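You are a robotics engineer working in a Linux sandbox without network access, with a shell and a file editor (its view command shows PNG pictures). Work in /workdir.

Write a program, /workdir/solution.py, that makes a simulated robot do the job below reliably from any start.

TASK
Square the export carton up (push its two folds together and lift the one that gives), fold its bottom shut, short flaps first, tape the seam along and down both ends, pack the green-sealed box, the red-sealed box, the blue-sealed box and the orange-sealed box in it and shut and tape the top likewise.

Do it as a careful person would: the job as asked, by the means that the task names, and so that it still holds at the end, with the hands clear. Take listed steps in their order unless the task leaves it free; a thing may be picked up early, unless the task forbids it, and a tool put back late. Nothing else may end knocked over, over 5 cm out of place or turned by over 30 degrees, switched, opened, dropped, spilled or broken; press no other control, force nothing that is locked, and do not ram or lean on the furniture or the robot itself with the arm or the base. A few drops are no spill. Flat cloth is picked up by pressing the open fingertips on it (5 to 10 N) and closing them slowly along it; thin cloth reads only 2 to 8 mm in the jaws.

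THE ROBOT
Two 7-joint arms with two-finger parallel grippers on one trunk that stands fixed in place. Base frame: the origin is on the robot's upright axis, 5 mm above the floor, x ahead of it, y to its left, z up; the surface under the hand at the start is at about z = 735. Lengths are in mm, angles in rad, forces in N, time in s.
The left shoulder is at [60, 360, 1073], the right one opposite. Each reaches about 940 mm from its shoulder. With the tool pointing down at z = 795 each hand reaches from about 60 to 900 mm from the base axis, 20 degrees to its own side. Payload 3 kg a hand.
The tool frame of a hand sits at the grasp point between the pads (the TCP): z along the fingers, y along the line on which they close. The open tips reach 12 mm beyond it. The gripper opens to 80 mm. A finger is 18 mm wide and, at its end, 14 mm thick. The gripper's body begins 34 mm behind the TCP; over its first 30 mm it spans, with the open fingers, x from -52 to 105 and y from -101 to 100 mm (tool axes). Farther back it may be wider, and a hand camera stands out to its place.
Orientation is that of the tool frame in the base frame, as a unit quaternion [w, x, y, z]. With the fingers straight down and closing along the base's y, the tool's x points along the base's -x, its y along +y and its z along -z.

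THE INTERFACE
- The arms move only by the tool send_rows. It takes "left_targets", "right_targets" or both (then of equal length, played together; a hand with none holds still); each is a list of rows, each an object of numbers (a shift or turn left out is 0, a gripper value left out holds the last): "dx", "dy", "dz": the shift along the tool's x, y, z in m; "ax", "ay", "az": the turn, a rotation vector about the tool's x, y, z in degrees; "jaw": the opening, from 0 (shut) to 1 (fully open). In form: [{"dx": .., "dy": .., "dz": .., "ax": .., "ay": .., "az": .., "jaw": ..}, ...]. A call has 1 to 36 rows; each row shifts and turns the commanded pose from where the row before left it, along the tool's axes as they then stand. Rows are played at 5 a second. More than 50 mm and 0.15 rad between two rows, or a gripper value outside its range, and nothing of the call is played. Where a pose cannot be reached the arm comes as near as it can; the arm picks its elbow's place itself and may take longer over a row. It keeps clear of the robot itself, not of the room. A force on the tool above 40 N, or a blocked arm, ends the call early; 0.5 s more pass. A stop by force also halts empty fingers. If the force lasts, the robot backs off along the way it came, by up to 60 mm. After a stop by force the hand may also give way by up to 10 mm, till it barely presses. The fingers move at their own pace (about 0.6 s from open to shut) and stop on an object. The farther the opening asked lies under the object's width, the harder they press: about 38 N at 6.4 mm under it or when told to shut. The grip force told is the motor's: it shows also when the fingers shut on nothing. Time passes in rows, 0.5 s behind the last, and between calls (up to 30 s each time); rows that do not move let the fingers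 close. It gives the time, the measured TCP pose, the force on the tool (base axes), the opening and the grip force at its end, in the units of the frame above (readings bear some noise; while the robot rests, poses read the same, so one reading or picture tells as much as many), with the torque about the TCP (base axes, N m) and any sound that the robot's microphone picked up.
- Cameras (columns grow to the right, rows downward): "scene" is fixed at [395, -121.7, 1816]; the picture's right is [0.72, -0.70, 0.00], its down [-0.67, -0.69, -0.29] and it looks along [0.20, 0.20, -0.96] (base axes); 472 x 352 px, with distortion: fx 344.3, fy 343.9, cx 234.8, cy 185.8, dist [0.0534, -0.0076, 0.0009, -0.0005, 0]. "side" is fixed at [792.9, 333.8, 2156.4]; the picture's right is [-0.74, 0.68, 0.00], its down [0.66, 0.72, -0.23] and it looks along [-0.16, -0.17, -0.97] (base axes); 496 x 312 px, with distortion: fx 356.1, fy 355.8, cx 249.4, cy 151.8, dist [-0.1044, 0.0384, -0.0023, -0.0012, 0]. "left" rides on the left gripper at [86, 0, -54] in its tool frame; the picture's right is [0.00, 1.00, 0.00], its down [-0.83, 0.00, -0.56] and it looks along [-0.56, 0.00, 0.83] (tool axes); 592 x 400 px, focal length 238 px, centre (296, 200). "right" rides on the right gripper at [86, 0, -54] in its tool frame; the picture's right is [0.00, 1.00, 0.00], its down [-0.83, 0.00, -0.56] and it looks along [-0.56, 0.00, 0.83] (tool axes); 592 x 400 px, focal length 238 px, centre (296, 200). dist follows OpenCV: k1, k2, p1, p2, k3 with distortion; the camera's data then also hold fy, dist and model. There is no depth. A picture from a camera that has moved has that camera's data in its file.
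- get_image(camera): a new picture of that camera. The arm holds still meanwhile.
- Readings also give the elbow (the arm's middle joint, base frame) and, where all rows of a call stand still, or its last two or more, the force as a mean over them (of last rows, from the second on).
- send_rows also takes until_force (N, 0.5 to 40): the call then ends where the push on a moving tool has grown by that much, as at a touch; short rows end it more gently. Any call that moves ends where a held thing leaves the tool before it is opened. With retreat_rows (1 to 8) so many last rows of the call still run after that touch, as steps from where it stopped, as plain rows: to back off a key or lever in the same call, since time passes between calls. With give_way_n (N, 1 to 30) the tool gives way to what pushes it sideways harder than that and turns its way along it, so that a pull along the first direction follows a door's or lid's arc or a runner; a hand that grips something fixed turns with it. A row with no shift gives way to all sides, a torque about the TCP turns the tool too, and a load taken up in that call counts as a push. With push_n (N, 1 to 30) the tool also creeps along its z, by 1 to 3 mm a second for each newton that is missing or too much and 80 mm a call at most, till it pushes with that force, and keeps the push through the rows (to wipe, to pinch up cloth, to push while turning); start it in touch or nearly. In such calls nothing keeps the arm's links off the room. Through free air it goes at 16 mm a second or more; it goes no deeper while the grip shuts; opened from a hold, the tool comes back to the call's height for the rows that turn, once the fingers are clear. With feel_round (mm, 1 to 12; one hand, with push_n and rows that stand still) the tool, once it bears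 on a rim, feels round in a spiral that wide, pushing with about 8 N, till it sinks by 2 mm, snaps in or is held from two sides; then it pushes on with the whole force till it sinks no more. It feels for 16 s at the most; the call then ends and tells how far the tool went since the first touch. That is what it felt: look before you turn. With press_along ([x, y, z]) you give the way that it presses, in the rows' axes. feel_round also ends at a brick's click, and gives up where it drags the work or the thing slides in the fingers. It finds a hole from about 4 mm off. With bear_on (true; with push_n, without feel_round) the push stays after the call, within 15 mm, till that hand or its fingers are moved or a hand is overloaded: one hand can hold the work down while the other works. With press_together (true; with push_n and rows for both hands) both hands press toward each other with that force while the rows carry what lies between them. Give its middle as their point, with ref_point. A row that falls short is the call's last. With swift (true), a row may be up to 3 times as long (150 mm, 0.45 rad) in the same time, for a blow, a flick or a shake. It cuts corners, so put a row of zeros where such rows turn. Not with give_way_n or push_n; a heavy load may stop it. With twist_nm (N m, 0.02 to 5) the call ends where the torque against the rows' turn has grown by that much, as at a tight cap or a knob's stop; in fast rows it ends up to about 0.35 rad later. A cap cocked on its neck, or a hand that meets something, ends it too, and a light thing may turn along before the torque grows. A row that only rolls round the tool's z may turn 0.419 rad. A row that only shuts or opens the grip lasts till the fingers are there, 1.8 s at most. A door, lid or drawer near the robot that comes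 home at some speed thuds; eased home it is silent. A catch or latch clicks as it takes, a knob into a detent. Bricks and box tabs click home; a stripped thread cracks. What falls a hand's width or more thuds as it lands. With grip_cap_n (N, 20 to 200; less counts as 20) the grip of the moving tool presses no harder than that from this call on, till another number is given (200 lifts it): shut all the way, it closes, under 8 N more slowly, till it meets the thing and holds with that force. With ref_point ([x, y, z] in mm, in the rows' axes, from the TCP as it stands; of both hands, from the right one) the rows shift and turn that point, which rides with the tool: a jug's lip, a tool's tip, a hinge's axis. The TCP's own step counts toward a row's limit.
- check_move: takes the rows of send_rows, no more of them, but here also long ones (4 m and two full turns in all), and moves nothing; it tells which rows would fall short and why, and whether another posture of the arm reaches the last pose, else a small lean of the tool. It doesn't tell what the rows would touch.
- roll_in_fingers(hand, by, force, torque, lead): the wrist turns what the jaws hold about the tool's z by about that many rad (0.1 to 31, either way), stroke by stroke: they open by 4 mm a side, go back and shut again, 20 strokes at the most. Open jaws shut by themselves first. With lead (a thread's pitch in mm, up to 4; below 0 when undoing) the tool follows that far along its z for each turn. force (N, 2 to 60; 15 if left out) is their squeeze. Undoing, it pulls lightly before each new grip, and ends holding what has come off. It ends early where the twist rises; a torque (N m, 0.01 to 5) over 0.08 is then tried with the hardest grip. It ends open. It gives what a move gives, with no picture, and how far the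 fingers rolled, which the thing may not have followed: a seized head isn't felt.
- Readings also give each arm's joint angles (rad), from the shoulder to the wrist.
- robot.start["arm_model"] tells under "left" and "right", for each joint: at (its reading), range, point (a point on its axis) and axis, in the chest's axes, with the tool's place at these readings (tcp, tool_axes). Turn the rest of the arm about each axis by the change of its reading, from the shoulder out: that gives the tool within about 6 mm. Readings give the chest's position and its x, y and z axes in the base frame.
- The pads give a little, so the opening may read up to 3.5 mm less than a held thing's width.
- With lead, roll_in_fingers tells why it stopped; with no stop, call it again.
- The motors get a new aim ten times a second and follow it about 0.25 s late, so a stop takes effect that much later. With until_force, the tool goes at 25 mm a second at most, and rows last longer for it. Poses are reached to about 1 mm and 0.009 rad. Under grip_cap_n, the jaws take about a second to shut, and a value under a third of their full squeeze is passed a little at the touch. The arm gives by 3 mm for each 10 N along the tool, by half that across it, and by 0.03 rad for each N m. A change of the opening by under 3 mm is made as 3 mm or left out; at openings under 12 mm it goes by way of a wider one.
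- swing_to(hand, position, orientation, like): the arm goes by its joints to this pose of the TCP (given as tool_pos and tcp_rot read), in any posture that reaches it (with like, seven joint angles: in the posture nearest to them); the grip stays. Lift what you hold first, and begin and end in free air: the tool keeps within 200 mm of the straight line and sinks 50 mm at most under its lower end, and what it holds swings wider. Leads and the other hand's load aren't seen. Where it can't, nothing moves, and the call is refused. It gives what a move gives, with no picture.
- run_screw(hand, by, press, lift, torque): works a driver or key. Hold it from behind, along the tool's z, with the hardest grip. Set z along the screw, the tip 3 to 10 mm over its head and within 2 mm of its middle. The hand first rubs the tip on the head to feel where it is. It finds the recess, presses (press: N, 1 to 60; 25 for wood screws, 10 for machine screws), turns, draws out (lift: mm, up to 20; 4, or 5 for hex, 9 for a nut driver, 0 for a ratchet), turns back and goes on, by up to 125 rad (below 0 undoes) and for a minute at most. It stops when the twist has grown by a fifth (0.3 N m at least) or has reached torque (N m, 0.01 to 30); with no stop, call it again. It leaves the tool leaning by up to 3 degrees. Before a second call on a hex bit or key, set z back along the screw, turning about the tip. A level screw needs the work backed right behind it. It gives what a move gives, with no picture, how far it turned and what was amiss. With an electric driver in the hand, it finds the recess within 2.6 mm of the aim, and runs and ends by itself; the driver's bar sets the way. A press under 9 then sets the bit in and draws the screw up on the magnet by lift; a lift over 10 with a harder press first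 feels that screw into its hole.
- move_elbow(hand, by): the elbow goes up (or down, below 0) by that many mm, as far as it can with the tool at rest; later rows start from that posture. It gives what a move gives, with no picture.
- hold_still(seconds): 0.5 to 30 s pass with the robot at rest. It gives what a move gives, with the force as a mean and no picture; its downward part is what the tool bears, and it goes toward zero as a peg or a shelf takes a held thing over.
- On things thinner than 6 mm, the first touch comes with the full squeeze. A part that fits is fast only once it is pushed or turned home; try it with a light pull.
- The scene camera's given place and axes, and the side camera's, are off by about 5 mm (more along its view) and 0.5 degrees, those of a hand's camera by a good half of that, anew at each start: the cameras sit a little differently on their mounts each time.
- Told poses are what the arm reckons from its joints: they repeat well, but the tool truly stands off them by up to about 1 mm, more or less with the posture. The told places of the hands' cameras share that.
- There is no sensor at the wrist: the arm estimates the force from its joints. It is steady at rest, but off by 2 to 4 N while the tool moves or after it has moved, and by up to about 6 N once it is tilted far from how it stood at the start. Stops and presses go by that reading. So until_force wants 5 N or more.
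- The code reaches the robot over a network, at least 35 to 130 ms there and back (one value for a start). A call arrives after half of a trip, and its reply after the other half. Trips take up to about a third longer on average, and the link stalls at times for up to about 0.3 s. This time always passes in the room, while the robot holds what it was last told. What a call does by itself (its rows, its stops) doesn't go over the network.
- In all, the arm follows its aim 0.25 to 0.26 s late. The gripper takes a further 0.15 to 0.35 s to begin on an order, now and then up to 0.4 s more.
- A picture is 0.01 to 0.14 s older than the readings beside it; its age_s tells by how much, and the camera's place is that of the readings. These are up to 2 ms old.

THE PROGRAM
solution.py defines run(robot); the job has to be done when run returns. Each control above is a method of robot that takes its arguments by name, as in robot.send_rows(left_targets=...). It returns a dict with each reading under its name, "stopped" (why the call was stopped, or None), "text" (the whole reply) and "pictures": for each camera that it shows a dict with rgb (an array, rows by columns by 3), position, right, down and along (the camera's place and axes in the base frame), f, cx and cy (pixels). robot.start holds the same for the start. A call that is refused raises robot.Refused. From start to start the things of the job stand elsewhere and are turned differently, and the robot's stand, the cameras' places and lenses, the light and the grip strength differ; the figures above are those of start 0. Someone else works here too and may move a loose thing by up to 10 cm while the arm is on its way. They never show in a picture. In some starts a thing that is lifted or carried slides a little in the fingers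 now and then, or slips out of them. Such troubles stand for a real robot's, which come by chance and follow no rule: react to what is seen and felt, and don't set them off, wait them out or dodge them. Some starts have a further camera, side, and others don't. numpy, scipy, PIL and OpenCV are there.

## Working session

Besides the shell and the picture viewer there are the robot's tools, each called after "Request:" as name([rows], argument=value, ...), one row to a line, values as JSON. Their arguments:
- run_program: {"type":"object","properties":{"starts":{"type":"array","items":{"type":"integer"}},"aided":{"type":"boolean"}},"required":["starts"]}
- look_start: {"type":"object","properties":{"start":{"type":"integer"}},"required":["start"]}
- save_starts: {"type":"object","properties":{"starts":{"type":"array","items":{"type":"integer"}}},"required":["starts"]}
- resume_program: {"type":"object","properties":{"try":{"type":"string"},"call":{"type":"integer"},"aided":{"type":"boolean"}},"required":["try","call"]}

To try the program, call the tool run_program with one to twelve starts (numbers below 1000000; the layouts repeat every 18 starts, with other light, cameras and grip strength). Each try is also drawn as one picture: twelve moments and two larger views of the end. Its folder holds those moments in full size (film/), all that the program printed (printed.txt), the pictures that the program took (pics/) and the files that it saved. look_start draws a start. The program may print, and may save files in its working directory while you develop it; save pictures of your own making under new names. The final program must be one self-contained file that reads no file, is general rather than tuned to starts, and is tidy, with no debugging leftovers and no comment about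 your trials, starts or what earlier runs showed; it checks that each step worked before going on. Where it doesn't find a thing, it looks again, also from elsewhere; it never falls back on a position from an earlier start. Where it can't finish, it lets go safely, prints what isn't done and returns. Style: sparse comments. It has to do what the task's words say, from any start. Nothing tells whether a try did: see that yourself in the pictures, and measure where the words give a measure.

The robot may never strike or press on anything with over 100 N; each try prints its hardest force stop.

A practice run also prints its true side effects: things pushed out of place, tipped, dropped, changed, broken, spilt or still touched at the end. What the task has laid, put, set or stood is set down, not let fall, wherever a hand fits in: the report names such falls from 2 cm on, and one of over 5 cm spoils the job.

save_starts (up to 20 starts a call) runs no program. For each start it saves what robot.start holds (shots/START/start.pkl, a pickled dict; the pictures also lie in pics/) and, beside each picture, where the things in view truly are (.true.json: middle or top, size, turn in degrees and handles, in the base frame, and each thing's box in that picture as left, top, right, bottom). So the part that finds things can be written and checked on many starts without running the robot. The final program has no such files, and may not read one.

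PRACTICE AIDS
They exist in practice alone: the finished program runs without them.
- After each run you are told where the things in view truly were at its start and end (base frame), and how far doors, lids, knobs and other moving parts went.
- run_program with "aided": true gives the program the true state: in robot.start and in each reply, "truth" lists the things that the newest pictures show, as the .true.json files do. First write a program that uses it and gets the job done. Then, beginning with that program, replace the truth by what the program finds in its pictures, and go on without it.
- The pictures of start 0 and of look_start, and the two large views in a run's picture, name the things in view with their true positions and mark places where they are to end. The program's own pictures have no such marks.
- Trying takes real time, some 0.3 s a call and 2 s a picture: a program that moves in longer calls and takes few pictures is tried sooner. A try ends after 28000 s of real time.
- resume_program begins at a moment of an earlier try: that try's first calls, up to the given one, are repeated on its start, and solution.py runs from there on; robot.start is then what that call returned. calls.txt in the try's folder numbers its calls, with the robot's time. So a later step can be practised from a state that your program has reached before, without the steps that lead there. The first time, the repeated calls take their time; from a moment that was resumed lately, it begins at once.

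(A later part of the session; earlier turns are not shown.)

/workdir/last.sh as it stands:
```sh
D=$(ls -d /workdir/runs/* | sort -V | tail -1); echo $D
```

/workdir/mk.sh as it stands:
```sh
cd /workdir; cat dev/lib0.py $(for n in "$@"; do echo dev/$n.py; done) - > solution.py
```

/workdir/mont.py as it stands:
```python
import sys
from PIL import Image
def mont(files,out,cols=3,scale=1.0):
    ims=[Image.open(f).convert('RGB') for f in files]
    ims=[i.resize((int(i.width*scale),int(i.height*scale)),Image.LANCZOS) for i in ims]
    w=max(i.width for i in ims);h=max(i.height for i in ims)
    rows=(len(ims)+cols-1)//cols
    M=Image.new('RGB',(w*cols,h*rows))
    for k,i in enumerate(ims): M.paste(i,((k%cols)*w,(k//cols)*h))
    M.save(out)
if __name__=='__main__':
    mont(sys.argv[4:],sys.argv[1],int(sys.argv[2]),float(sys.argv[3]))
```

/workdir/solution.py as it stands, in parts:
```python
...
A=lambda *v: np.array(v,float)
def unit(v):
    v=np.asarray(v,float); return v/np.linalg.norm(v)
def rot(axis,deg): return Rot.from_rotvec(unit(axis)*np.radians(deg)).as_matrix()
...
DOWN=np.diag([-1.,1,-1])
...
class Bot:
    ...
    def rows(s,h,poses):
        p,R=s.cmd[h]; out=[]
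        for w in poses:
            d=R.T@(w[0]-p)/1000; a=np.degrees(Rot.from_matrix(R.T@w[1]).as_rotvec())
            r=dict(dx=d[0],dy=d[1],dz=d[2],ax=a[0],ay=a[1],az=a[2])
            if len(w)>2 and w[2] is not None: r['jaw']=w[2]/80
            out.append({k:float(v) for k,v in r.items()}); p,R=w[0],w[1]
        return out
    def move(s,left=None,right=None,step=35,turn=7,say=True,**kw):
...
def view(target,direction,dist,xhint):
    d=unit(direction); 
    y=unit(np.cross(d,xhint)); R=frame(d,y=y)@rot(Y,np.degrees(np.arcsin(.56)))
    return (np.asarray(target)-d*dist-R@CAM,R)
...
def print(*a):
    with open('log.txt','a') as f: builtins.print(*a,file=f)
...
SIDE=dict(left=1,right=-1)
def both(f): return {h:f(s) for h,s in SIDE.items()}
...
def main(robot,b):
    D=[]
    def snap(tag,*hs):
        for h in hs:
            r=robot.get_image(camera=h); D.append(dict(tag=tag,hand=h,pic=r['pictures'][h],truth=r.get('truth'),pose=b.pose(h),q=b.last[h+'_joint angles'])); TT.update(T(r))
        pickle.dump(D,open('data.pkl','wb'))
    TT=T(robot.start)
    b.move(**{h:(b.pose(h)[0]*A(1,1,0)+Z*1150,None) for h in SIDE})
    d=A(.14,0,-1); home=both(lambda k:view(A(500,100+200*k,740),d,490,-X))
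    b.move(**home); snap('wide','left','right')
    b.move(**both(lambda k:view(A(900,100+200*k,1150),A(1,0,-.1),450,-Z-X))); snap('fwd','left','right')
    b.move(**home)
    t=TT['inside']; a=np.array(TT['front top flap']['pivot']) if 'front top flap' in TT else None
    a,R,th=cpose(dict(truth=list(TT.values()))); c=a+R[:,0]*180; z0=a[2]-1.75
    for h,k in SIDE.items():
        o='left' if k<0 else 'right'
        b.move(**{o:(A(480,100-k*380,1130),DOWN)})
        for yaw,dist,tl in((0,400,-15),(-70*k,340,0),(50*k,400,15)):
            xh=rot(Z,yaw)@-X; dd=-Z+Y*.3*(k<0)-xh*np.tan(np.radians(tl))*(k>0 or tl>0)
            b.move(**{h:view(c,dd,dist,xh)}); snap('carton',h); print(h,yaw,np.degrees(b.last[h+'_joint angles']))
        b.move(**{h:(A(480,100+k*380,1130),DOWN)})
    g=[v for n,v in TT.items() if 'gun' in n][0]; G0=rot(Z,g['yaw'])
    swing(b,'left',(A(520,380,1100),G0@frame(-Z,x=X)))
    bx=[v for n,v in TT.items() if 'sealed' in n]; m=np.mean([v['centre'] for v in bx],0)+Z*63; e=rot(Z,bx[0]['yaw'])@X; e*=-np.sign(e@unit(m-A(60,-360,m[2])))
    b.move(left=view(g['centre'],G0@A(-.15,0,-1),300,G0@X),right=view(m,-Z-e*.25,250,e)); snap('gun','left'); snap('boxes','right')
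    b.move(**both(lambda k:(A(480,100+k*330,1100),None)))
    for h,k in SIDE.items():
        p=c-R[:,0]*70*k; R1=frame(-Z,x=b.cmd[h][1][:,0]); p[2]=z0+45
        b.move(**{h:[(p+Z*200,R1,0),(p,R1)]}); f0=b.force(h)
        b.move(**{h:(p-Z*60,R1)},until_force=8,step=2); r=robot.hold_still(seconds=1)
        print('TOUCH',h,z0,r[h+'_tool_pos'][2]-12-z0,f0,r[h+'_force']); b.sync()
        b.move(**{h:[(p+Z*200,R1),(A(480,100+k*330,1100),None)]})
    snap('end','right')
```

View /workdir/v/a.png

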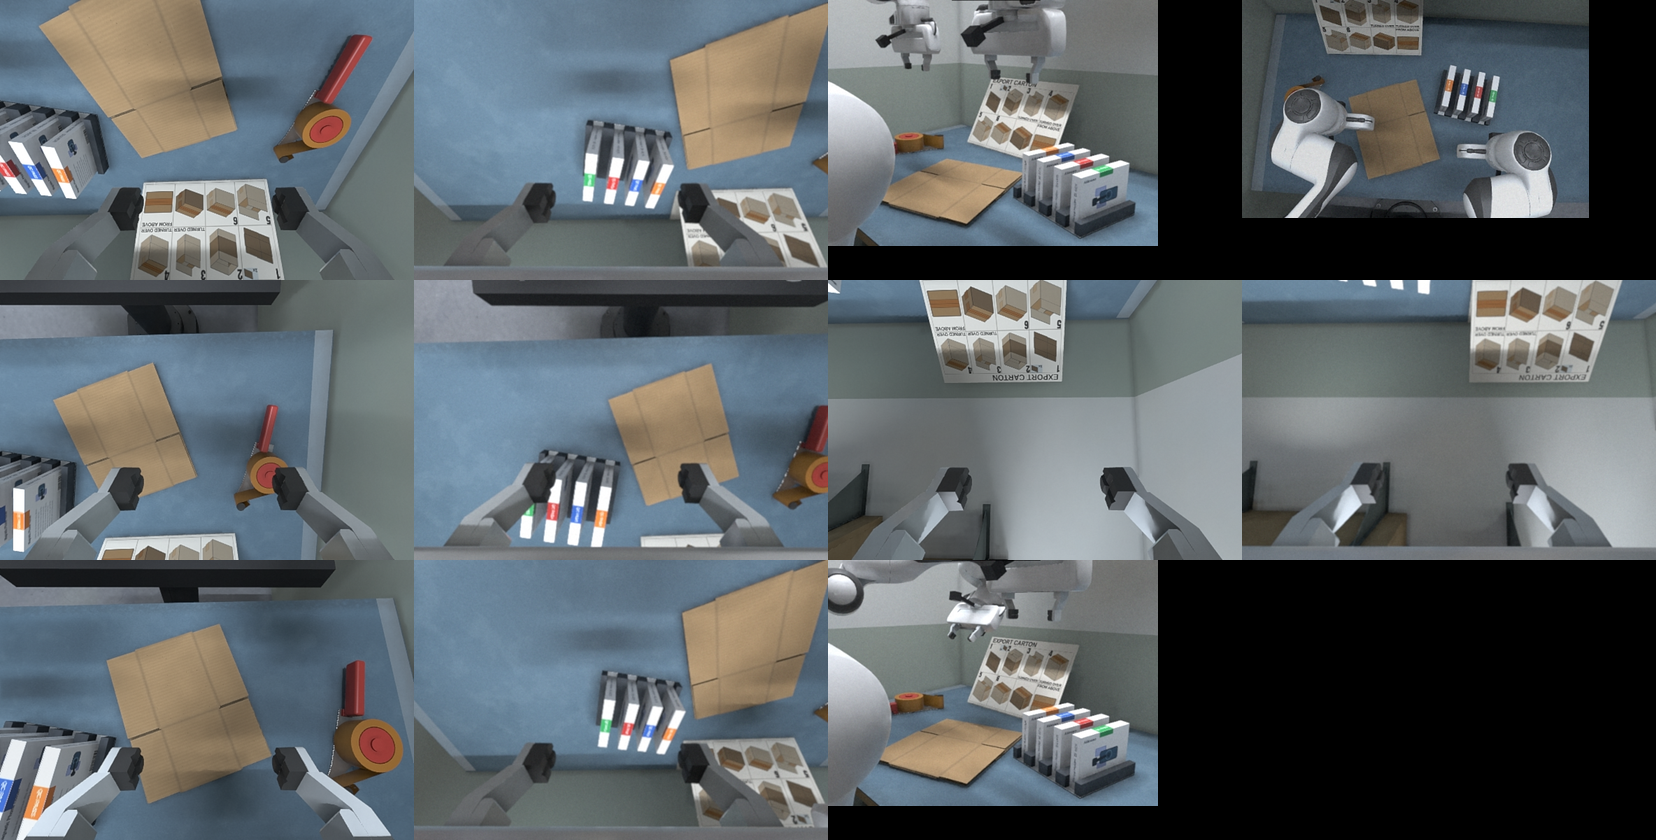

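```bash
cd /workdir; python3 - <<'E'
s=open('solution.py').read()
s=s.replace("d=A(.14,0,-1); home=both(lambda k:view(A(500,100+200*k,740),d,490,-X))","d=A(.33,0,-1); home=both(lambda k:view(A(590,100+200*k,740),d,510,-X))")
s=s.replace("((0,400,-15),(-70*k,340,0),(50*k,400,15))","((0,400,15),(-70*k,350,20),(45*k,400,25))").replace("dd=-Z+Y*.3*(k<0)-xh*np.tan(np.radians(tl))*(k>0 or tl>0)","dd=-Z+unit((c-A(60,360*k,0))*A(1,1,0))*max(0,np.linalg.norm(c[:2]-A(60,360*k))-500)/450-xh*np.tan(np.radians(tl))")
s=s.replace("view(m,-Z-e*.25,250,e)","view(m,-Z-e*.35+X*.1,250,e)").replace("view(g['centre'],G0@A(-.15,0,-1),300,G0@X)","view(g['centre'],G0@A(-.15,0,-1),290,G0@X)")
s=s.replace("z0=a[2]-1.75","z0=[v for n,v in TT.items() if 'sealed' in n][0]['centre'][2]-66.9")
open('solution.py','w').write(s)
E
cat > logs.sh <<'E'
cd /workdir; n=$(basename $(bash last.sh) | cut -d_ -f1); for d in $(ls -d runs/${1:-$n}_* | sort -V); do echo "== $d"; grep -v '^t [0-9.]* [lr] e.*w[0-9.]* $' $d/log.txt; done
E
```

```text
(no output)
```

Request:
run_program(starts=[19,24,32], aided=true)

```text
start 19: the program ran to its end; ended at 63 s after 37 calls; force stops 0; side effects: none; picture: runs/047_start19/film.png
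truly, at the start (base frame, mm): green-sealed box middle [706.0, 67.0, 805.0], turned -170.0 degrees; export carton inside top [574.0, 449.0, 816.0], turned -114.0 degrees; red-sealed box middle [715.0, 9.0, 805.0], turned -170.0 degrees; blue-sealed box middle [727.0, -47.0, 805.0], turned -170.0 degrees; orange-sealed box middle [735.0, -105.0, 805.0], turned -170.0 degrees; export carton back bottom flap middle [472.0, 330.0, 749.0], turned to 0.0 degrees (shut 90.0, open 0.0); export carton back wall middle [576.0, 283.0, 749.0], turned to 178.0 degrees (shut 90.0, open 0.0); export carton right wall middle [563.0, 256.0, 742.0], turned to 2.0 degrees (shut 90.0, open 0.0); export carton front bottom flap middle [533.0, 467.0, 740.0], turned to 0.0 degrees (shut 90.0, open 0.0); export carton right top flap middle [664.0, 211.0, 742.0], turned to -0.0 degrees (shut 90.0, open 0.0); export carton back top flap middle [680.0, 237.0, 749.0], turned to 0.0 degrees (shut 90.0, open 0.0); export carton left bottom flap middle [549.0, 493.0, 746.0], turned to 0.0 degrees (shut 90.0, open 0.0); ribbed foam stand middle [722.0, -19.0, 755.0], turned -170.0 degrees; export carton left wall middle [649.0, 448.0, 746.0], turned to 2.0 degrees (shut 90.0, open 0.0); export carton front top flap middle [741.0, 374.0, 740.0], turned to 0.0 degrees (shut 90.0, open 0.0); export carton left top flap middle [750.0, 403.0, 746.0], turned to 0.0 degrees (shut 90.0, open 0.0)
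truly, at the end (base frame, mm): green-sealed box middle [706.0, 67.0, 805.0], turned -170.0 degrees; export carton inside top [574.0, 449.0, 816.0], turned -114.0 degrees; red-sealed box middle [715.0, 9.0, 805.0], turned -170.0 degrees; blue-sealed box middle [727.0, -47.0, 805.0], turned -170.0 degrees; orange-sealed box middle [735.0, -105.0, 805.0], turned -170.0 degrees; export carton back wall middle [576.0, 283.0, 749.0], turned to 178.0 degrees (shut 90.0, open 0.0); export carton back top flap middle [680.0, 237.0, 749.0], turned to 0.0 degrees (shut 90.0, open 0.0); export carton back bottom flap middle [472.0, 330.0, 749.0], turned to 0.0 degrees (shut 90.0, open 0.0); export carton left wall middle [649.0, 448.0, 746.0], turned to 2.0 degrees (shut 90.0, open 0.0); export carton front top flap middle [741.0, 374.0, 740.0], turned to 0.0 degrees (shut 90.0, open 0.0); export carton front bottom flap middle [533.0, 467.0, 740.0], turned to 0.0 degrees (shut 90.0, open 0.0); export carton left top flap middle [750.0, 403.0, 746.0], turned to 0.0 degrees (shut 90.0, open 0.0); export carton left bottom flap middle [549.0, 493.0, 746.0], turned to 0.0 degrees (shut 90.0, open 0.0); ribbed foam stand middle [722.0, -19.0, 755.0], turned -170.0 degrees; carton leaflet middle [933.0, 337.0, 870.0], turned -87.0 degrees; red tape gun middle [613.0, 652.0, 767.0], turned 12.0 degrees
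truly, parts that move: export carton back bottom flap turns from 90 (shut) to 0 (open) degrees: 0 at the start, 0 to 0 on the way, 0 at the end; export carton back wall turns from 90 (shut) to 0 (open) degrees: 178 at the start, 178 to 178 on the way, 178 at the end; export carton right wall turns from 90 (shut) to 0 (open) degrees: 2 at the start, 2 to 2 on the way, 2 at the end; export carton front bottom flap turns from 90 (shut) to 0 (open) degrees: 0 at the start, 0 to 0 on the way, 0 at the end; export carton right top flap turns from 90 (shut) to 0 (open) degrees: -0 at the start, -0 to -0 on the way, -0 at the end; export carton back top flap turns from 90 (shut) to 0 (open) degrees: 0 at the start, 0 to 0 on the way, 0 at the end; export carton left bottom flap turns from 90 (shut) to 0 (open) degrees: 0 at the start, 0 to 0 on the way, 0 at the end; export carton left wall turns from 90 (shut) to 0 (open) degrees: 2 at the start, 2 to 2 on the way, 2 at the end

start 24: the program ran to its end; ended at 47 s after 29 calls; force stops 0; side effects: none; picture: runs/047_start24/film.png
truly, at the start (base frame, mm): green-sealed box middle [840.0, 66.0, 812.0], turned 176.0 degrees; export carton inside top [631.0, 143.0, 823.0], turned 177.0 degrees; red-sealed box middle [834.0, 9.0, 812.0], turned 176.0 degrees; blue-sealed box middle [831.0, -49.0, 812.0], turned 176.0 degrees; orange-sealed box middle [825.0, -107.0, 812.0], turned 176.0 degrees; export carton back bottom flap middle [484.0, 196.0, 756.0], turned to 0.0 degrees (shut 90.0, open 0.0); export carton front bottom flap middle [633.0, 187.0, 747.0], turned to 0.0 degrees (shut 90.0, open 0.0); export carton back top flap middle [471.0, -31.0, 756.0], turned to 0.0 degrees (shut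 90.0, open 0.0); export carton left bottom flap middle [663.0, 182.0, 753.0], turned to 0.0 degrees (shut 90.0, open 0.0); export carton right top flap middle [441.0, -26.0, 749.0], turned to -0.0 degrees (shut 90.0, open 0.0); export carton front top flap middle [620.0, -40.0, 747.0], turned to 0.0 degrees (shut 90.0, open 0.0); export carton back wall middle [477.0, 82.0, 756.0], turned to 178.0 degrees (shut 90.0, open 0.0); export carton left top flap middle [651.0, -38.0, 753.0], turned to 0.0 degrees (shut 90.0, open 0.0); export carton right wall middle [447.0, 84.0, 749.0], turned to 2.0 degrees (shut 90.0, open 0.0); export carton left wall middle [657.0, 72.0, 753.0], turned to 2.0 degrees (shut 90.0, open 0.0); red tape gun middle [819.0, 391.0, 774.0], turned -1.0 degrees
truly, at the end (base frame, mm): export carton middle [627.0, 74.0, 747.0], turned 177.0 degrees; green-sealed box middle [840.0, 66.0, 812.0], turned 176.0 degrees; export carton inside top [631.0, 143.0, 823.0], turned 177.0 degrees; red-sealed box middle [834.0, 9.0, 812.0], turned 176.0 degrees; blue-sealed box middle [831.0, -49.0, 812.0], turned 176.0 degrees; orange-sealed box middle [825.0, -107.0, 812.0], turned 176.0 degrees; red tape gun middle [819.0, 391.0, 774.0], turned -1.0 degrees; ribbed foam stand middle [834.0, -21.0, 762.0], turned 176.0 degrees; export carton left top flap middle [651.0, -38.0, 753.0], turned to 0.0 degrees (shut 90.0, open 0.0); export carton front top flap middle [620.0, -40.0, 747.0], turned to 0.0 degrees (shut 90.0, open 0.0); export carton left bottom flap middle [663.0, 182.0, 753.0], turned to 0.0 degrees (shut 90.0, open 0.0); export carton left wall middle [657.0, 72.0, 753.0], turned to 2.0 degrees (shut 90.0, open 0.0); export carton front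 bottom flap middle [633.0, 187.0, 747.0], turned to 0.0 degrees (shut 90.0, open 0.0); carton leaflet middle [1055.0, 58.0, 877.0], turned -96.0 degrees; export carton back top flap middle [471.0, -31.0, 756.0], turned to 0.0 degrees (shut 90.0, open 0.0); export carton back bottom flap middle [484.0, 196.0, 756.0], turned to 0.0 degrees (shut 90.0, open 0.0)
truly, parts that move: export carton back bottom flap turns from 90 (shut) to 0 (open) degrees: 0 at the start, 0 to 0 on the way, 0 at the end; export carton front bottom flap turns from 90 (shut) to 0 (open) degrees: 0 at the start, 0 to 0 on the way, 0 at the end; export carton back top flap turns from 90 (shut) to 0 (open) degrees: 0 at the start, 0 to 0 on the way, 0 at the end; export carton left bottom flap turns from 90 (shut) to 0 (open) degrees: 0 at the start, 0 to 0 on the way, 0 at the end; export carton right top flap turns from 90 (shut) to 0 (open) degrees: -0 at the start, -0 to -0 on the way, -0 at the end; export carton front top flap turns from 90 (shut) to 0 (open) degrees: 0 at the start, 0 to 0 on the way, 0 at the end; export carton back wall turns from 90 (shut) to 0 (open) degrees: 178 at the start, 178 to 178 on the way, 178 at the end; export carton left top flap turns from 90 (shut) to 0 (open) degrees: 0 at the start, 0 to 0 on the way, 0 at the end

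start 32: the program ran to its end; ended at 74 s after 38 calls; force stops 0; side effects: none; picture: runs/047_start32/film.png
truly, at the start (base frame, mm): green-sealed box middle [693.0, -316.0, 807.0], turned -9.0 degrees; export carton inside top [608.0, 159.0, 818.0], turned -160.0 degrees; red-sealed box middle [705.0, -259.0, 807.0], turned -9.0 degrees; blue-sealed box middle [713.0, -201.0, 807.0], turned -9.0 degrees; orange-sealed box middle [724.0, -144.0, 807.0], turned -9.0 degrees; export carton back bottom flap middle [452.0, 151.0, 751.0], turned to 0.0 degrees (shut 90.0, open 0.0); export carton front bottom flap middle [593.0, 201.0, 742.0], turned to 0.0 degrees (shut 90.0, open 0.0); export carton left bottom flap middle [623.0, 207.0, 748.0], turned to 0.0 degrees (shut 90.0, open 0.0); export carton right bottom flap middle [425.0, 137.0, 744.0], turned to -0.0 degrees (shut 90.0, open 0.0); export carton back wall middle [490.0, 43.0, 751.0], turned to 178.0 degrees (shut 90.0, open 0.0); export carton left wall middle [660.0, 104.0, 748.0], turned to 2.0 degrees (shut 90.0, open 0.0); export carton right wall middle [461.0, 33.0, 744.0], turned to 2.0 degrees (shut 90.0, open 0.0); export carton right top flap middle [498.0, -70.0, 744.0], turned to -0.0 degrees (shut 90.0, open 0.0); export carton back top flap middle [528.0, -64.0, 751.0], turned to 0.0 degrees (shut 90.0, open 0.0); ribbed foam stand middle [708.0, -230.0, 757.0], turned -9.0 degrees; export carton left top flap middle [696.0, 0.0, 748.0], turned to 0.0 degrees (shut 90.0, open 0.0)
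truly, at the end (base frame, mm): export carton middle [631.0, 94.0, 742.0], turned -161.0 degrees; green-sealed box middle [693.0, -316.0, 807.0], turned -9.0 degrees; export carton inside top [608.0, 159.0, 819.0], turned -161.0 degrees; red-sealed box middle [705.0, -259.0, 807.0], turned -9.0 degrees; blue-sealed box middle [713.0, -201.0, 807.0], turned -9.0 degrees; orange-sealed box middle [724.0, -144.0, 807.0], turned -9.0 degrees; red tape gun middle [612.0, 469.0, 769.0], turned -10.0 degrees; export carton back top flap middle [528.0, -64.0, 751.0], turned to 0.0 degrees (shut 90.0, open 0.0); export carton right top flap middle [498.0, -70.0, 744.0], turned to 0.0 degrees (shut 90.0, open 0.0); ribbed foam stand middle [708.0, -230.0, 757.0], turned -9.0 degrees; export carton front bottom flap middle [593.0, 201.0, 742.0], turned to -0.0 degrees (shut 90.0, open 0.0); export carton left bottom flap middle [623.0, 207.0, 748.0], turned to 0.0 degrees (shut 90.0, open 0.0); export carton right wall middle [461.0, 33.0, 744.0], turned to 2.0 degrees (shut 90.0, open 0.0); export carton back wall middle [490.0, 44.0, 751.0], turned to 178.0 degrees (shut 90.0, open 0.0); export carton back bottom flap middle [452.0, 151.0, 751.0], turned to 0.0 degrees (shut 90.0, open 0.0)
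truly, parts that move: export carton back bottom flap turns from 90 (shut) to 0 (open) degrees: 0 at the start, 0 to 0 on the way, 0 at the end; export carton front bottom flap turns from 90 (shut) to 0 (open) degrees: 0 at the start, 0 to 0 on the way, -0 at the end; export carton left bottom flap turns from 90 (shut) to 0 (open) degrees: 0 at the start, 0 to 0 on the way, 0 at the end; export carton right bottom flap turns from 90 (shut) to 0 (open) degrees: -0 at the start, -0 to -0 on the way, 0 at the end; export carton back wall turns from 90 (shut) to 0 (open) degrees: 178 at the start, 178 to 178 on the way, 178 at the end; export carton left wall turns from 90 (shut) to 0 (open) degrees: 2 at the start, 2 to 2 on the way, 2 at the end; export carton right wall turns from 90 (shut) to 0 (open) degrees: 2 at the start, 2 to 2 on the way, 2 at the end; export carton right top flap turns from 90 (shut) to 0 (open) degrees: -0 at the start, -0 to -0 on the way, 0 at the end
```

```bash
cd /workdir; bash logs.sh; python3 mont.py v/a.png 4 0.7 $(ls runs/047_start19/pics/*.png | grep -v 000_)
```

```text
== runs/047_start19
left 0 [  1.   -2.2  -0.2 123.1   0.5  73.    0.3]
left -70 [  1.   -1.8  -1.6 133.3 -18.4  48.9 -58. ]
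left 45 [  0.7 -11.9   5.8 138.1  10.2  54.8  45.2]
right 0 [ 36.6  22.8  16.7 112.   41.   24.1  15.8]
right 70 [ 55.5  31.1  -2.9 101.5 -16.   29.4  -6.2]
right -45 [ 33.   27.3  31.8 115.   47.   -3.4  46.3]
swing 41.4 left 0 [   3.  -16.   -5.  132.   -2.   64. -169.] [   4.  -17.   -6.  132.   -2.   64. -169.] [-0.2  0.3 -0.1] []
t 53.3 l e[ 0  0 39] F[1 0 2] w0.0 stopped in row 13 (left hand): the force on the tool changed by as much as was a
TOUCH left 738.1 11.799999999999955 [-0.8 -0.6  0.7] [0.5, -0.1, 1.5]
t 62.6 r e[ -7 -40 209] F[0 0 1] w0.0  right hand out of reach, approached as far as the arm can: row 15 (row 15: the arm is stretched; short by 7.0 mm and 0.0 rad)
SHORT right [570.2 247.6 992.3] [577.6 287.2 783.1] [ 46.   65.9  14.2  26.2 -12.5  89.3  42.7]
    HALT th=2 c[606. 352. 744.] u[-41. -91.  -0.] w[ 91. -41.  -0.]  
== runs/047_start24
left 0 [ 12.8  -3.4  15.5 124.5  11.1  68.4  22.9]
left -70 [ 13.9  -1.9  15.3 131.8 -11.4  53.7 -33.4]
left 45 [ 14.9  -8.6  22.4 134.6  15.7  47.3  71.8]
right 0 [ 23.   -0.9  17.1 126.6  18.4  52.6  28.5]
right 70 [ 23.8   4.4  18.  128.5 -14.2  44.2 -18.2]
right -45 [ 27.8  -2.2  21.9 134.1  17.4  29.3  79.5]
swing 43.4 left 0 [   8.  -16.   -9.  132.   -3.   64. -181.] [   9.  -17.  -11.  132.   -4.   64. -181.] [ 0.2  0.2 -0.1] []
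t 46.6 l e[-45  -2  20] F[0 1 0] w79.9 | r e[-52 -42  15] F[-1  0 -1] w79.9  right hand out of reach, approached as far as the arm can: row 11 (row 11: the arm is stretched; short by 4.0 mm and 0.0 rad)
SHORT left [763.  388.8 994.6] [807.7 391.2 975. ] [   6.2   22.6   -9.2  106.8    8.9   29.5 -189.7]
    HALT th=2 c[552.  78. 752.] u[-100.    6.    0.] w[  -6. -100.    0.]  
== runs/047_start32
left 0 [ 19.2  -2.5   9.7 124.7  11.1  66.2  23.1]
left -70 [ 19.7  -0.8  10.  132.  -12.4  51.2 -31.9]
left 45 [ 20.8  -7.4  17.  135.2  15.2  44.4  72. ]
right 0 [ 19.8  -0.4  19.4 127.   18.1  51.7  27.4]
right 70 [ 20.7   5.   19.9 128.8 -15.7  43.1 -18.2]
right -45 [ 25.2  -1.9  23.5 134.7  17.6  28.5  78.3]
swing 41.4 left 0 [  13.  -17.  -14.  132.   -5.   64. -189.] [  16.  -17.  -17.  132.   -5.   65. -188.] [-0.3  0.2  0.1] []
t 54.9 l e[ 1 -1 39] F[3 1 1] w0.0 stopped in row 14 (left hand): the force on the tool changed by as much as was a
TOUCH left 740.1 11.899999999999977 [ 0.9 -0.3  0.4] [2.7, 0.3, 1.0]
t 68.8 r e[ 0  0 39] F[-1 -2  2] w0.0 stopped in row 14 (right hand): the force on the tool changed by as much as was 
TOUCH right 740.1 11.699999999999932 [-1.7 -0.5 -0.1] [-0.9, -1.7, 1.9]
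```

View /workdir/v/a.png

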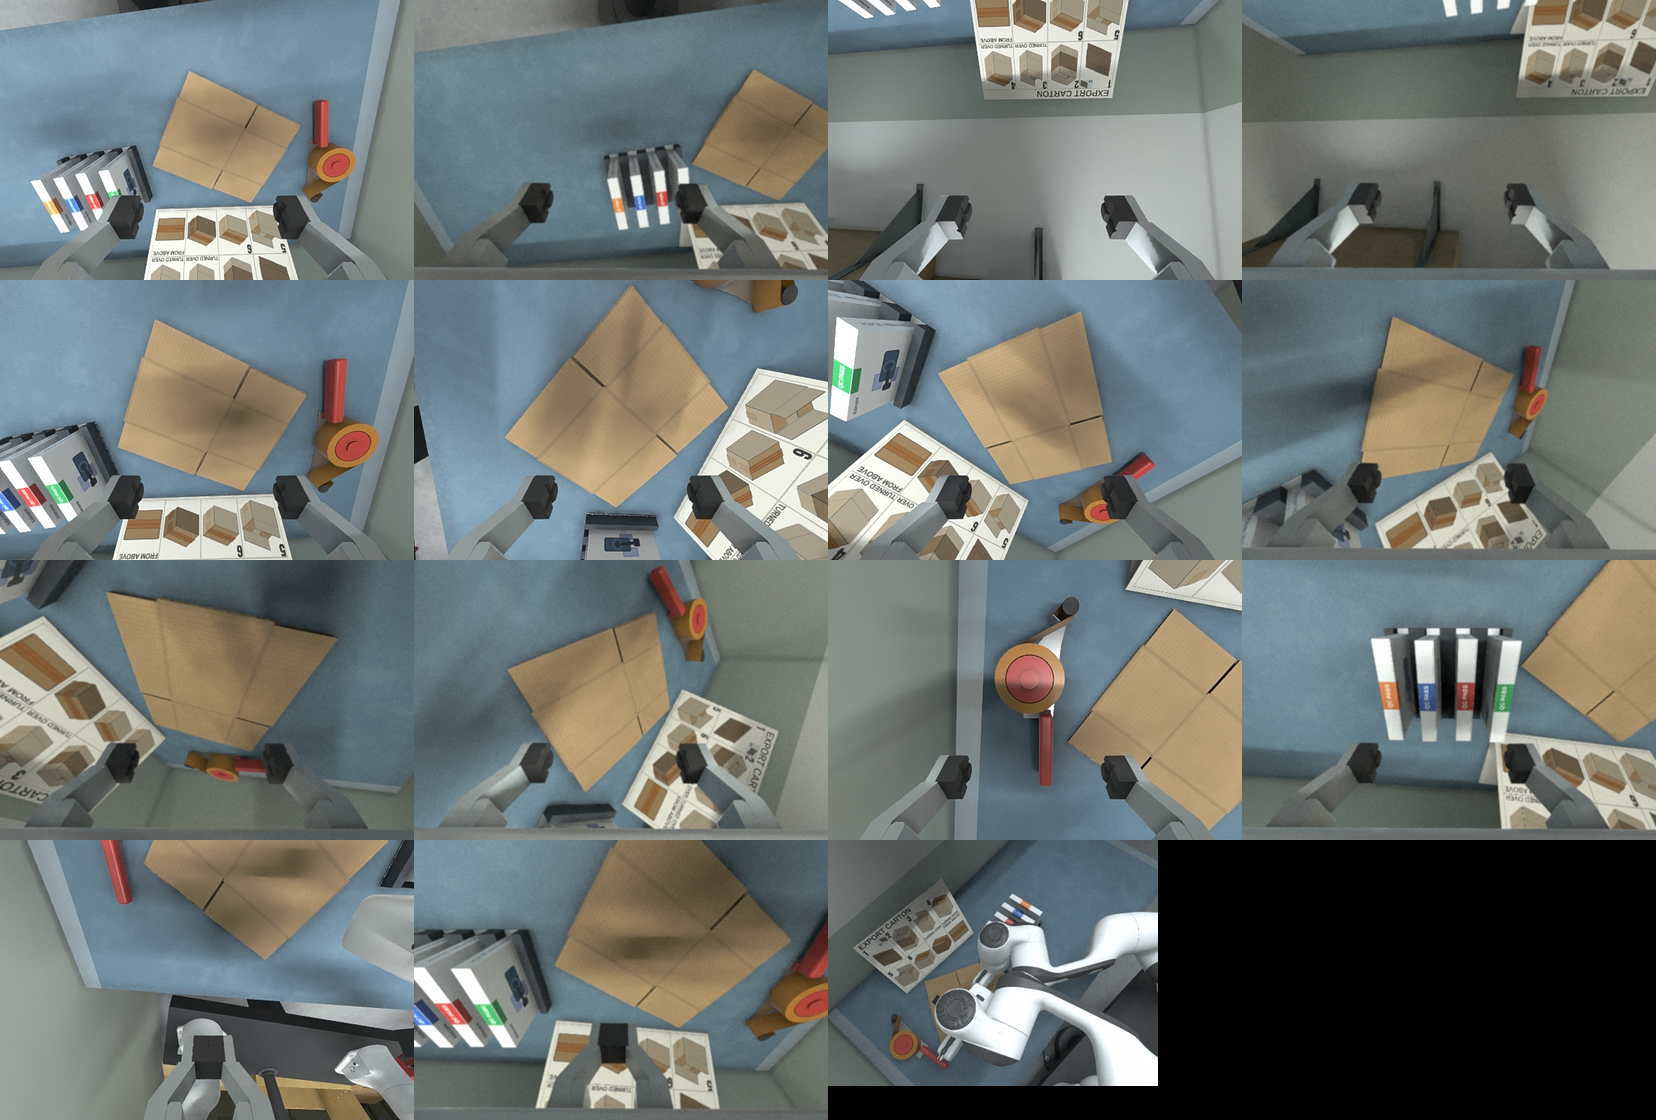

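```bash
cd /workdir; python3 - <<'E'
s=open('solution.py').read()
s=s.replace("view(m,-Z-e*.35+X*.1,250,e)","view(m,-Z-e*.35+unit((m-A(60,-360,0))*A(1,1,0))*max(0,np.linalg.norm(m[:2]-A(60,-360))-520)/600,260,e)")
i=s.index("    for h,k in SIDE.items():\n        p=c-R")
s=s[:i]
open('/workdir/dev/survey_run.py','w').write(s)
E
bash mk.sh <<'E'
def main(robot,b):
    b.move(left=(A(500,600,1100),DOWN),right=(A(520,-200,1000),DOWN))
    for t in(0,30):
      for y in(-200,-100,0,100,200):
        for z in(770,900,1050):
            R=rot(Y,-t)@DOWN; xs=np.arange(480,130,-10)
            r=robot.check_move(right_targets=b.rows('right',[(A(x,y,z),R) for x in xs])); print(t,y,z,r['text'][:170].replace('\n',' '))
    print(r)
E
```

```text
(no output)
```

Request:
run_program(starts=[5], aided=true)

```text
start 5: the program ran to its end; ended at 6 s after 31 calls; force stops 0; side effects: none; picture: runs/048_start5/film.png
truly, at the start (base frame, mm): green-sealed box middle [642.0, -141.0, 806.0], turned 147.0 degrees; export carton inside top [571.0, 281.0, 817.0], turned -101.0 degrees; red-sealed box middle [608.0, -188.0, 806.0], turned 147.0 degrees; blue-sealed box middle [578.0, -238.0, 806.0], turned 147.0 degrees; orange-sealed box middle [545.0, -285.0, 806.0], turned 147.0 degrees; export carton left wall middle [645.0, 298.0, 747.0], turned to 2.0 degrees (shut 90.0, open 0.0); export carton left bottom flap middle [537.0, 318.0, 747.0], turned to 0.0 degrees (shut 90.0, open 0.0); ribbed foam stand middle [594.0, -214.0, 756.0], turned 147.0 degrees; export carton front bottom flap middle [528.0, 289.0, 741.0], turned to 0.0 degrees (shut 90.0, open 0.0); export carton back wall middle [612.0, 121.0, 750.0], turned to 178.0 degrees (shut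 90.0, open 0.0); export carton left top flap middle [753.0, 278.0, 747.0], turned to 0.0 degrees (shut 90.0, open 0.0); export carton back bottom flap middle [500.0, 142.0, 750.0], turned to 0.0 degrees (shut 90.0, open 0.0); export carton front top flap middle [752.0, 248.0, 741.0], turned to 0.0 degrees (shut 90.0, open 0.0); export carton right wall middle [607.0, 92.0, 743.0], turned to 2.0 degrees (shut 90.0, open 0.0); export carton right bottom flap middle [499.0, 112.0, 743.0], turned to -0.0 degrees (shut 90.0, open 0.0); export carton back top flap middle [724.0, 101.0, 750.0], turned to 0.0 degrees (shut 90.0, open 0.0)
truly, at the end (base frame, mm): green-sealed box middle [642.0, -141.0, 806.0], turned 147.0 degrees; export carton inside top [571.0, 281.0, 817.0], turned -101.0 degrees; red-sealed box middle [608.0, -188.0, 806.0], turned 147.0 degrees; blue-sealed box middle [578.0, -238.0, 806.0], turned 147.0 degrees; orange-sealed box middle [545.0, -285.0, 806.0], turned 147.0 degrees; ribbed foam stand middle [594.0, -214.0, 756.0], turned 147.0 degrees; red tape gun middle [657.0, 533.0, 768.0], turned 20.0 degrees; export carton right wall middle [607.0, 92.0, 743.0], turned to 2.0 degrees (shut 90.0, open 0.0); export carton right bottom flap middle [499.0, 112.0, 743.0], turned to -0.0 degrees (shut 90.0, open 0.0); export carton back wall middle [612.0, 121.0, 750.0], turned to 178.0 degrees (shut 90.0, open 0.0); export carton right top flap middle [715.0, 72.0, 743.0], turned to -0.0 degrees (shut 90.0, open 0.0); export carton back bottom flap middle [500.0, 142.0, 750.0], turned to 0.0 degrees (shut 90.0, open 0.0); export carton back top flap middle [724.0, 101.0, 750.0], turned to 0.0 degrees (shut 90.0, open 0.0)
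truly, parts that move: export carton left wall turns from 90 (shut) to 0 (open) degrees: 2 at the start, 2 to 2 on the way, 2 at the end; export carton left bottom flap turns from 90 (shut) to 0 (open) degrees: 0 at the start, 0 to 0 on the way, 0 at the end; export carton front bottom flap turns from 90 (shut) to 0 (open) degrees: 0 at the start, 0 to 0 on the way, 0 at the end; export carton back wall turns from 90 (shut) to 0 (open) degrees: 178 at the start, 178 to 178 on the way, 178 at the end; export carton left top flap turns from 90 (shut) to 0 (open) degrees: 0 at the start, 0 to 0 on the way, 0 at the end; export carton back bottom flap turns from 90 (shut) to 0 (open) degrees: 0 at the start, 0 to 0 on the way, 0 at the end; export carton front top flap turns from 90 (shut) to 0 (open) degrees: 0 at the start, 0 to 0 on the way, 0 at the end; export carton right wall turns from 90 (shut) to 0 (open) degrees: 2 at the start, 2 to 2 on the way, 2 at the end
```

```bash
cd /workdir; bash logs.sh | cut -c1-900
```

```text
== runs/048_start5
0 -200 770 right hand would fall short: row 34, 35 (row 34: the arm would meet the robot's body; short by 11.0 mm and 0.0 rad; no clear posture reaches the last pose from here; it d
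0 -200 900 right hand would fall short: row 24, 25, 26, 27, 28, 29, 30, 31, 32, 33, 34, 35 (row 24: joint 2, 4 at its end (1 is at the shoulder); short by 9.0 mm and 0.0 rad; anothe
0 -200 1050 every row is in reach
0 -100 770 every row is in reach
0 -100 900 every row is in reach
0 -100 1050 every row is in reach
0 0 770 every row is in reach
0 0 900 every row is in reach
0 0 1050 every row is in reach
0 100 770 every row is in reach
0 100 900 every row is in reach
0 100 1050 every row is in reach
0 200 770 right hand would fall short: row 34, 35 (row 34: the arm would meet the robot's body; short by 11.0 mm and 0.0 rad; no clear posture reaches the last pose from here; it d
0 200 900 right hand would fall short: row 34, 35 (row 34: the arm would meet the other arm; short by 5.0 mm and 0.0 rad; no clear posture reaches the last pose from here; it does 
0 200 1050 right hand would fall short: row 31, 32, 33, 34, 35 (row 31: the arm would meet the other arm; short by 12.0 mm and 0.0 rad; no clear posture reaches the last pose from h
30 -200 770 right hand would fall short: row 30, 31, 32, 33, 34, 35 (row 30: the arm would meet the robot's body; short by 13.0 mm and 0.0 rad; no clear posture reaches the last pose
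30 -200 900 every row is in reach
30 -200 1050 right hand would fall short: row 22, 23, 24, 25, 26, 27, 28, 29, 30, 31, 32, 33, 34, 35 (row 22: joint 2, 4 at its end (1 is at the shoulder); short by 8.0 mm and 0.0 rad
30 -100 770 every row is in reach
30 -100 900 every row is in reach
30 -100 1050 every row is in reach
30 0 770 every row is in reach
30 0 900 every row is in reach
30 0 1050 every row is in reach
30 100 770 every row is in reach
30 100 900 every row is in reach
30 100 1050 every row is in reach
30 200 770 right hand would fall short: row 30, 31, 32, 33, 34, 35 (row 30: the arm would meet the robot's body; short by 5.0 mm and 0.0 rad; no clear posture reaches the last pose 
30 200 900 right hand would fall short: row 23, 24, 25, 26, 27, 28, 29, 30, 31, 32, 33, 34, 35 (row 23: the arm would meet the other arm; short by 11.0 mm and 0.0 rad; no clear post
30 200 1050 right hand would fall short: row 29, 30, 31, 32, 33, 34, 35 (row 29: the arm would meet the other arm; short by 10.0 mm and 0.0 rad; no clear posture reaches the last pos
{'stopped': None, 'text': 'right hand would fall short: row 29, 30, 31, 32, 33, 34, 35 (row 29: the arm would meet the other arm; short by 10.0 mm and 0.0 rad; no clear posture reaches the last pose from here)', 'right hand would fall short': 'row 29, 30, 31, 32, 33, 34, 35 (row 29: the arm would meet the other arm; short by 10.0 mm and 0.0 rad; no clear posture reaches the last pose from here)', 'truth': [{'name': 'green-sealed box', 'centre': [642.0, -141.0, 806.0], 'size': [165.0, 25.0, 126.0], 'yaw': 147.0, 'tilt': 0, 'foot_top_z': [743.0, 869.0]}, {'name': 'export carton inside', 'top': [571.0, 281.0, 817.0], 'size': [198.0, 138.0], 'yaw': -101.0}, {'name': 'red-sealed box', 'centre': [608.0, -188.0, 806.0], 'size': [165.0,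 25.0, 126.0], 'yaw': 147.0, 'tilt': 0, 'foot_top_z': [743.0, 869.0]}, {'name': 'blue-sealed box', 'centre': [578.0, -238.0, 806.0], 'size': [165.0, 25.0, 126.0],
```

```bash
cd /workdir; cp dev/survey_run.py solution.py
```

```text
(no output)
```

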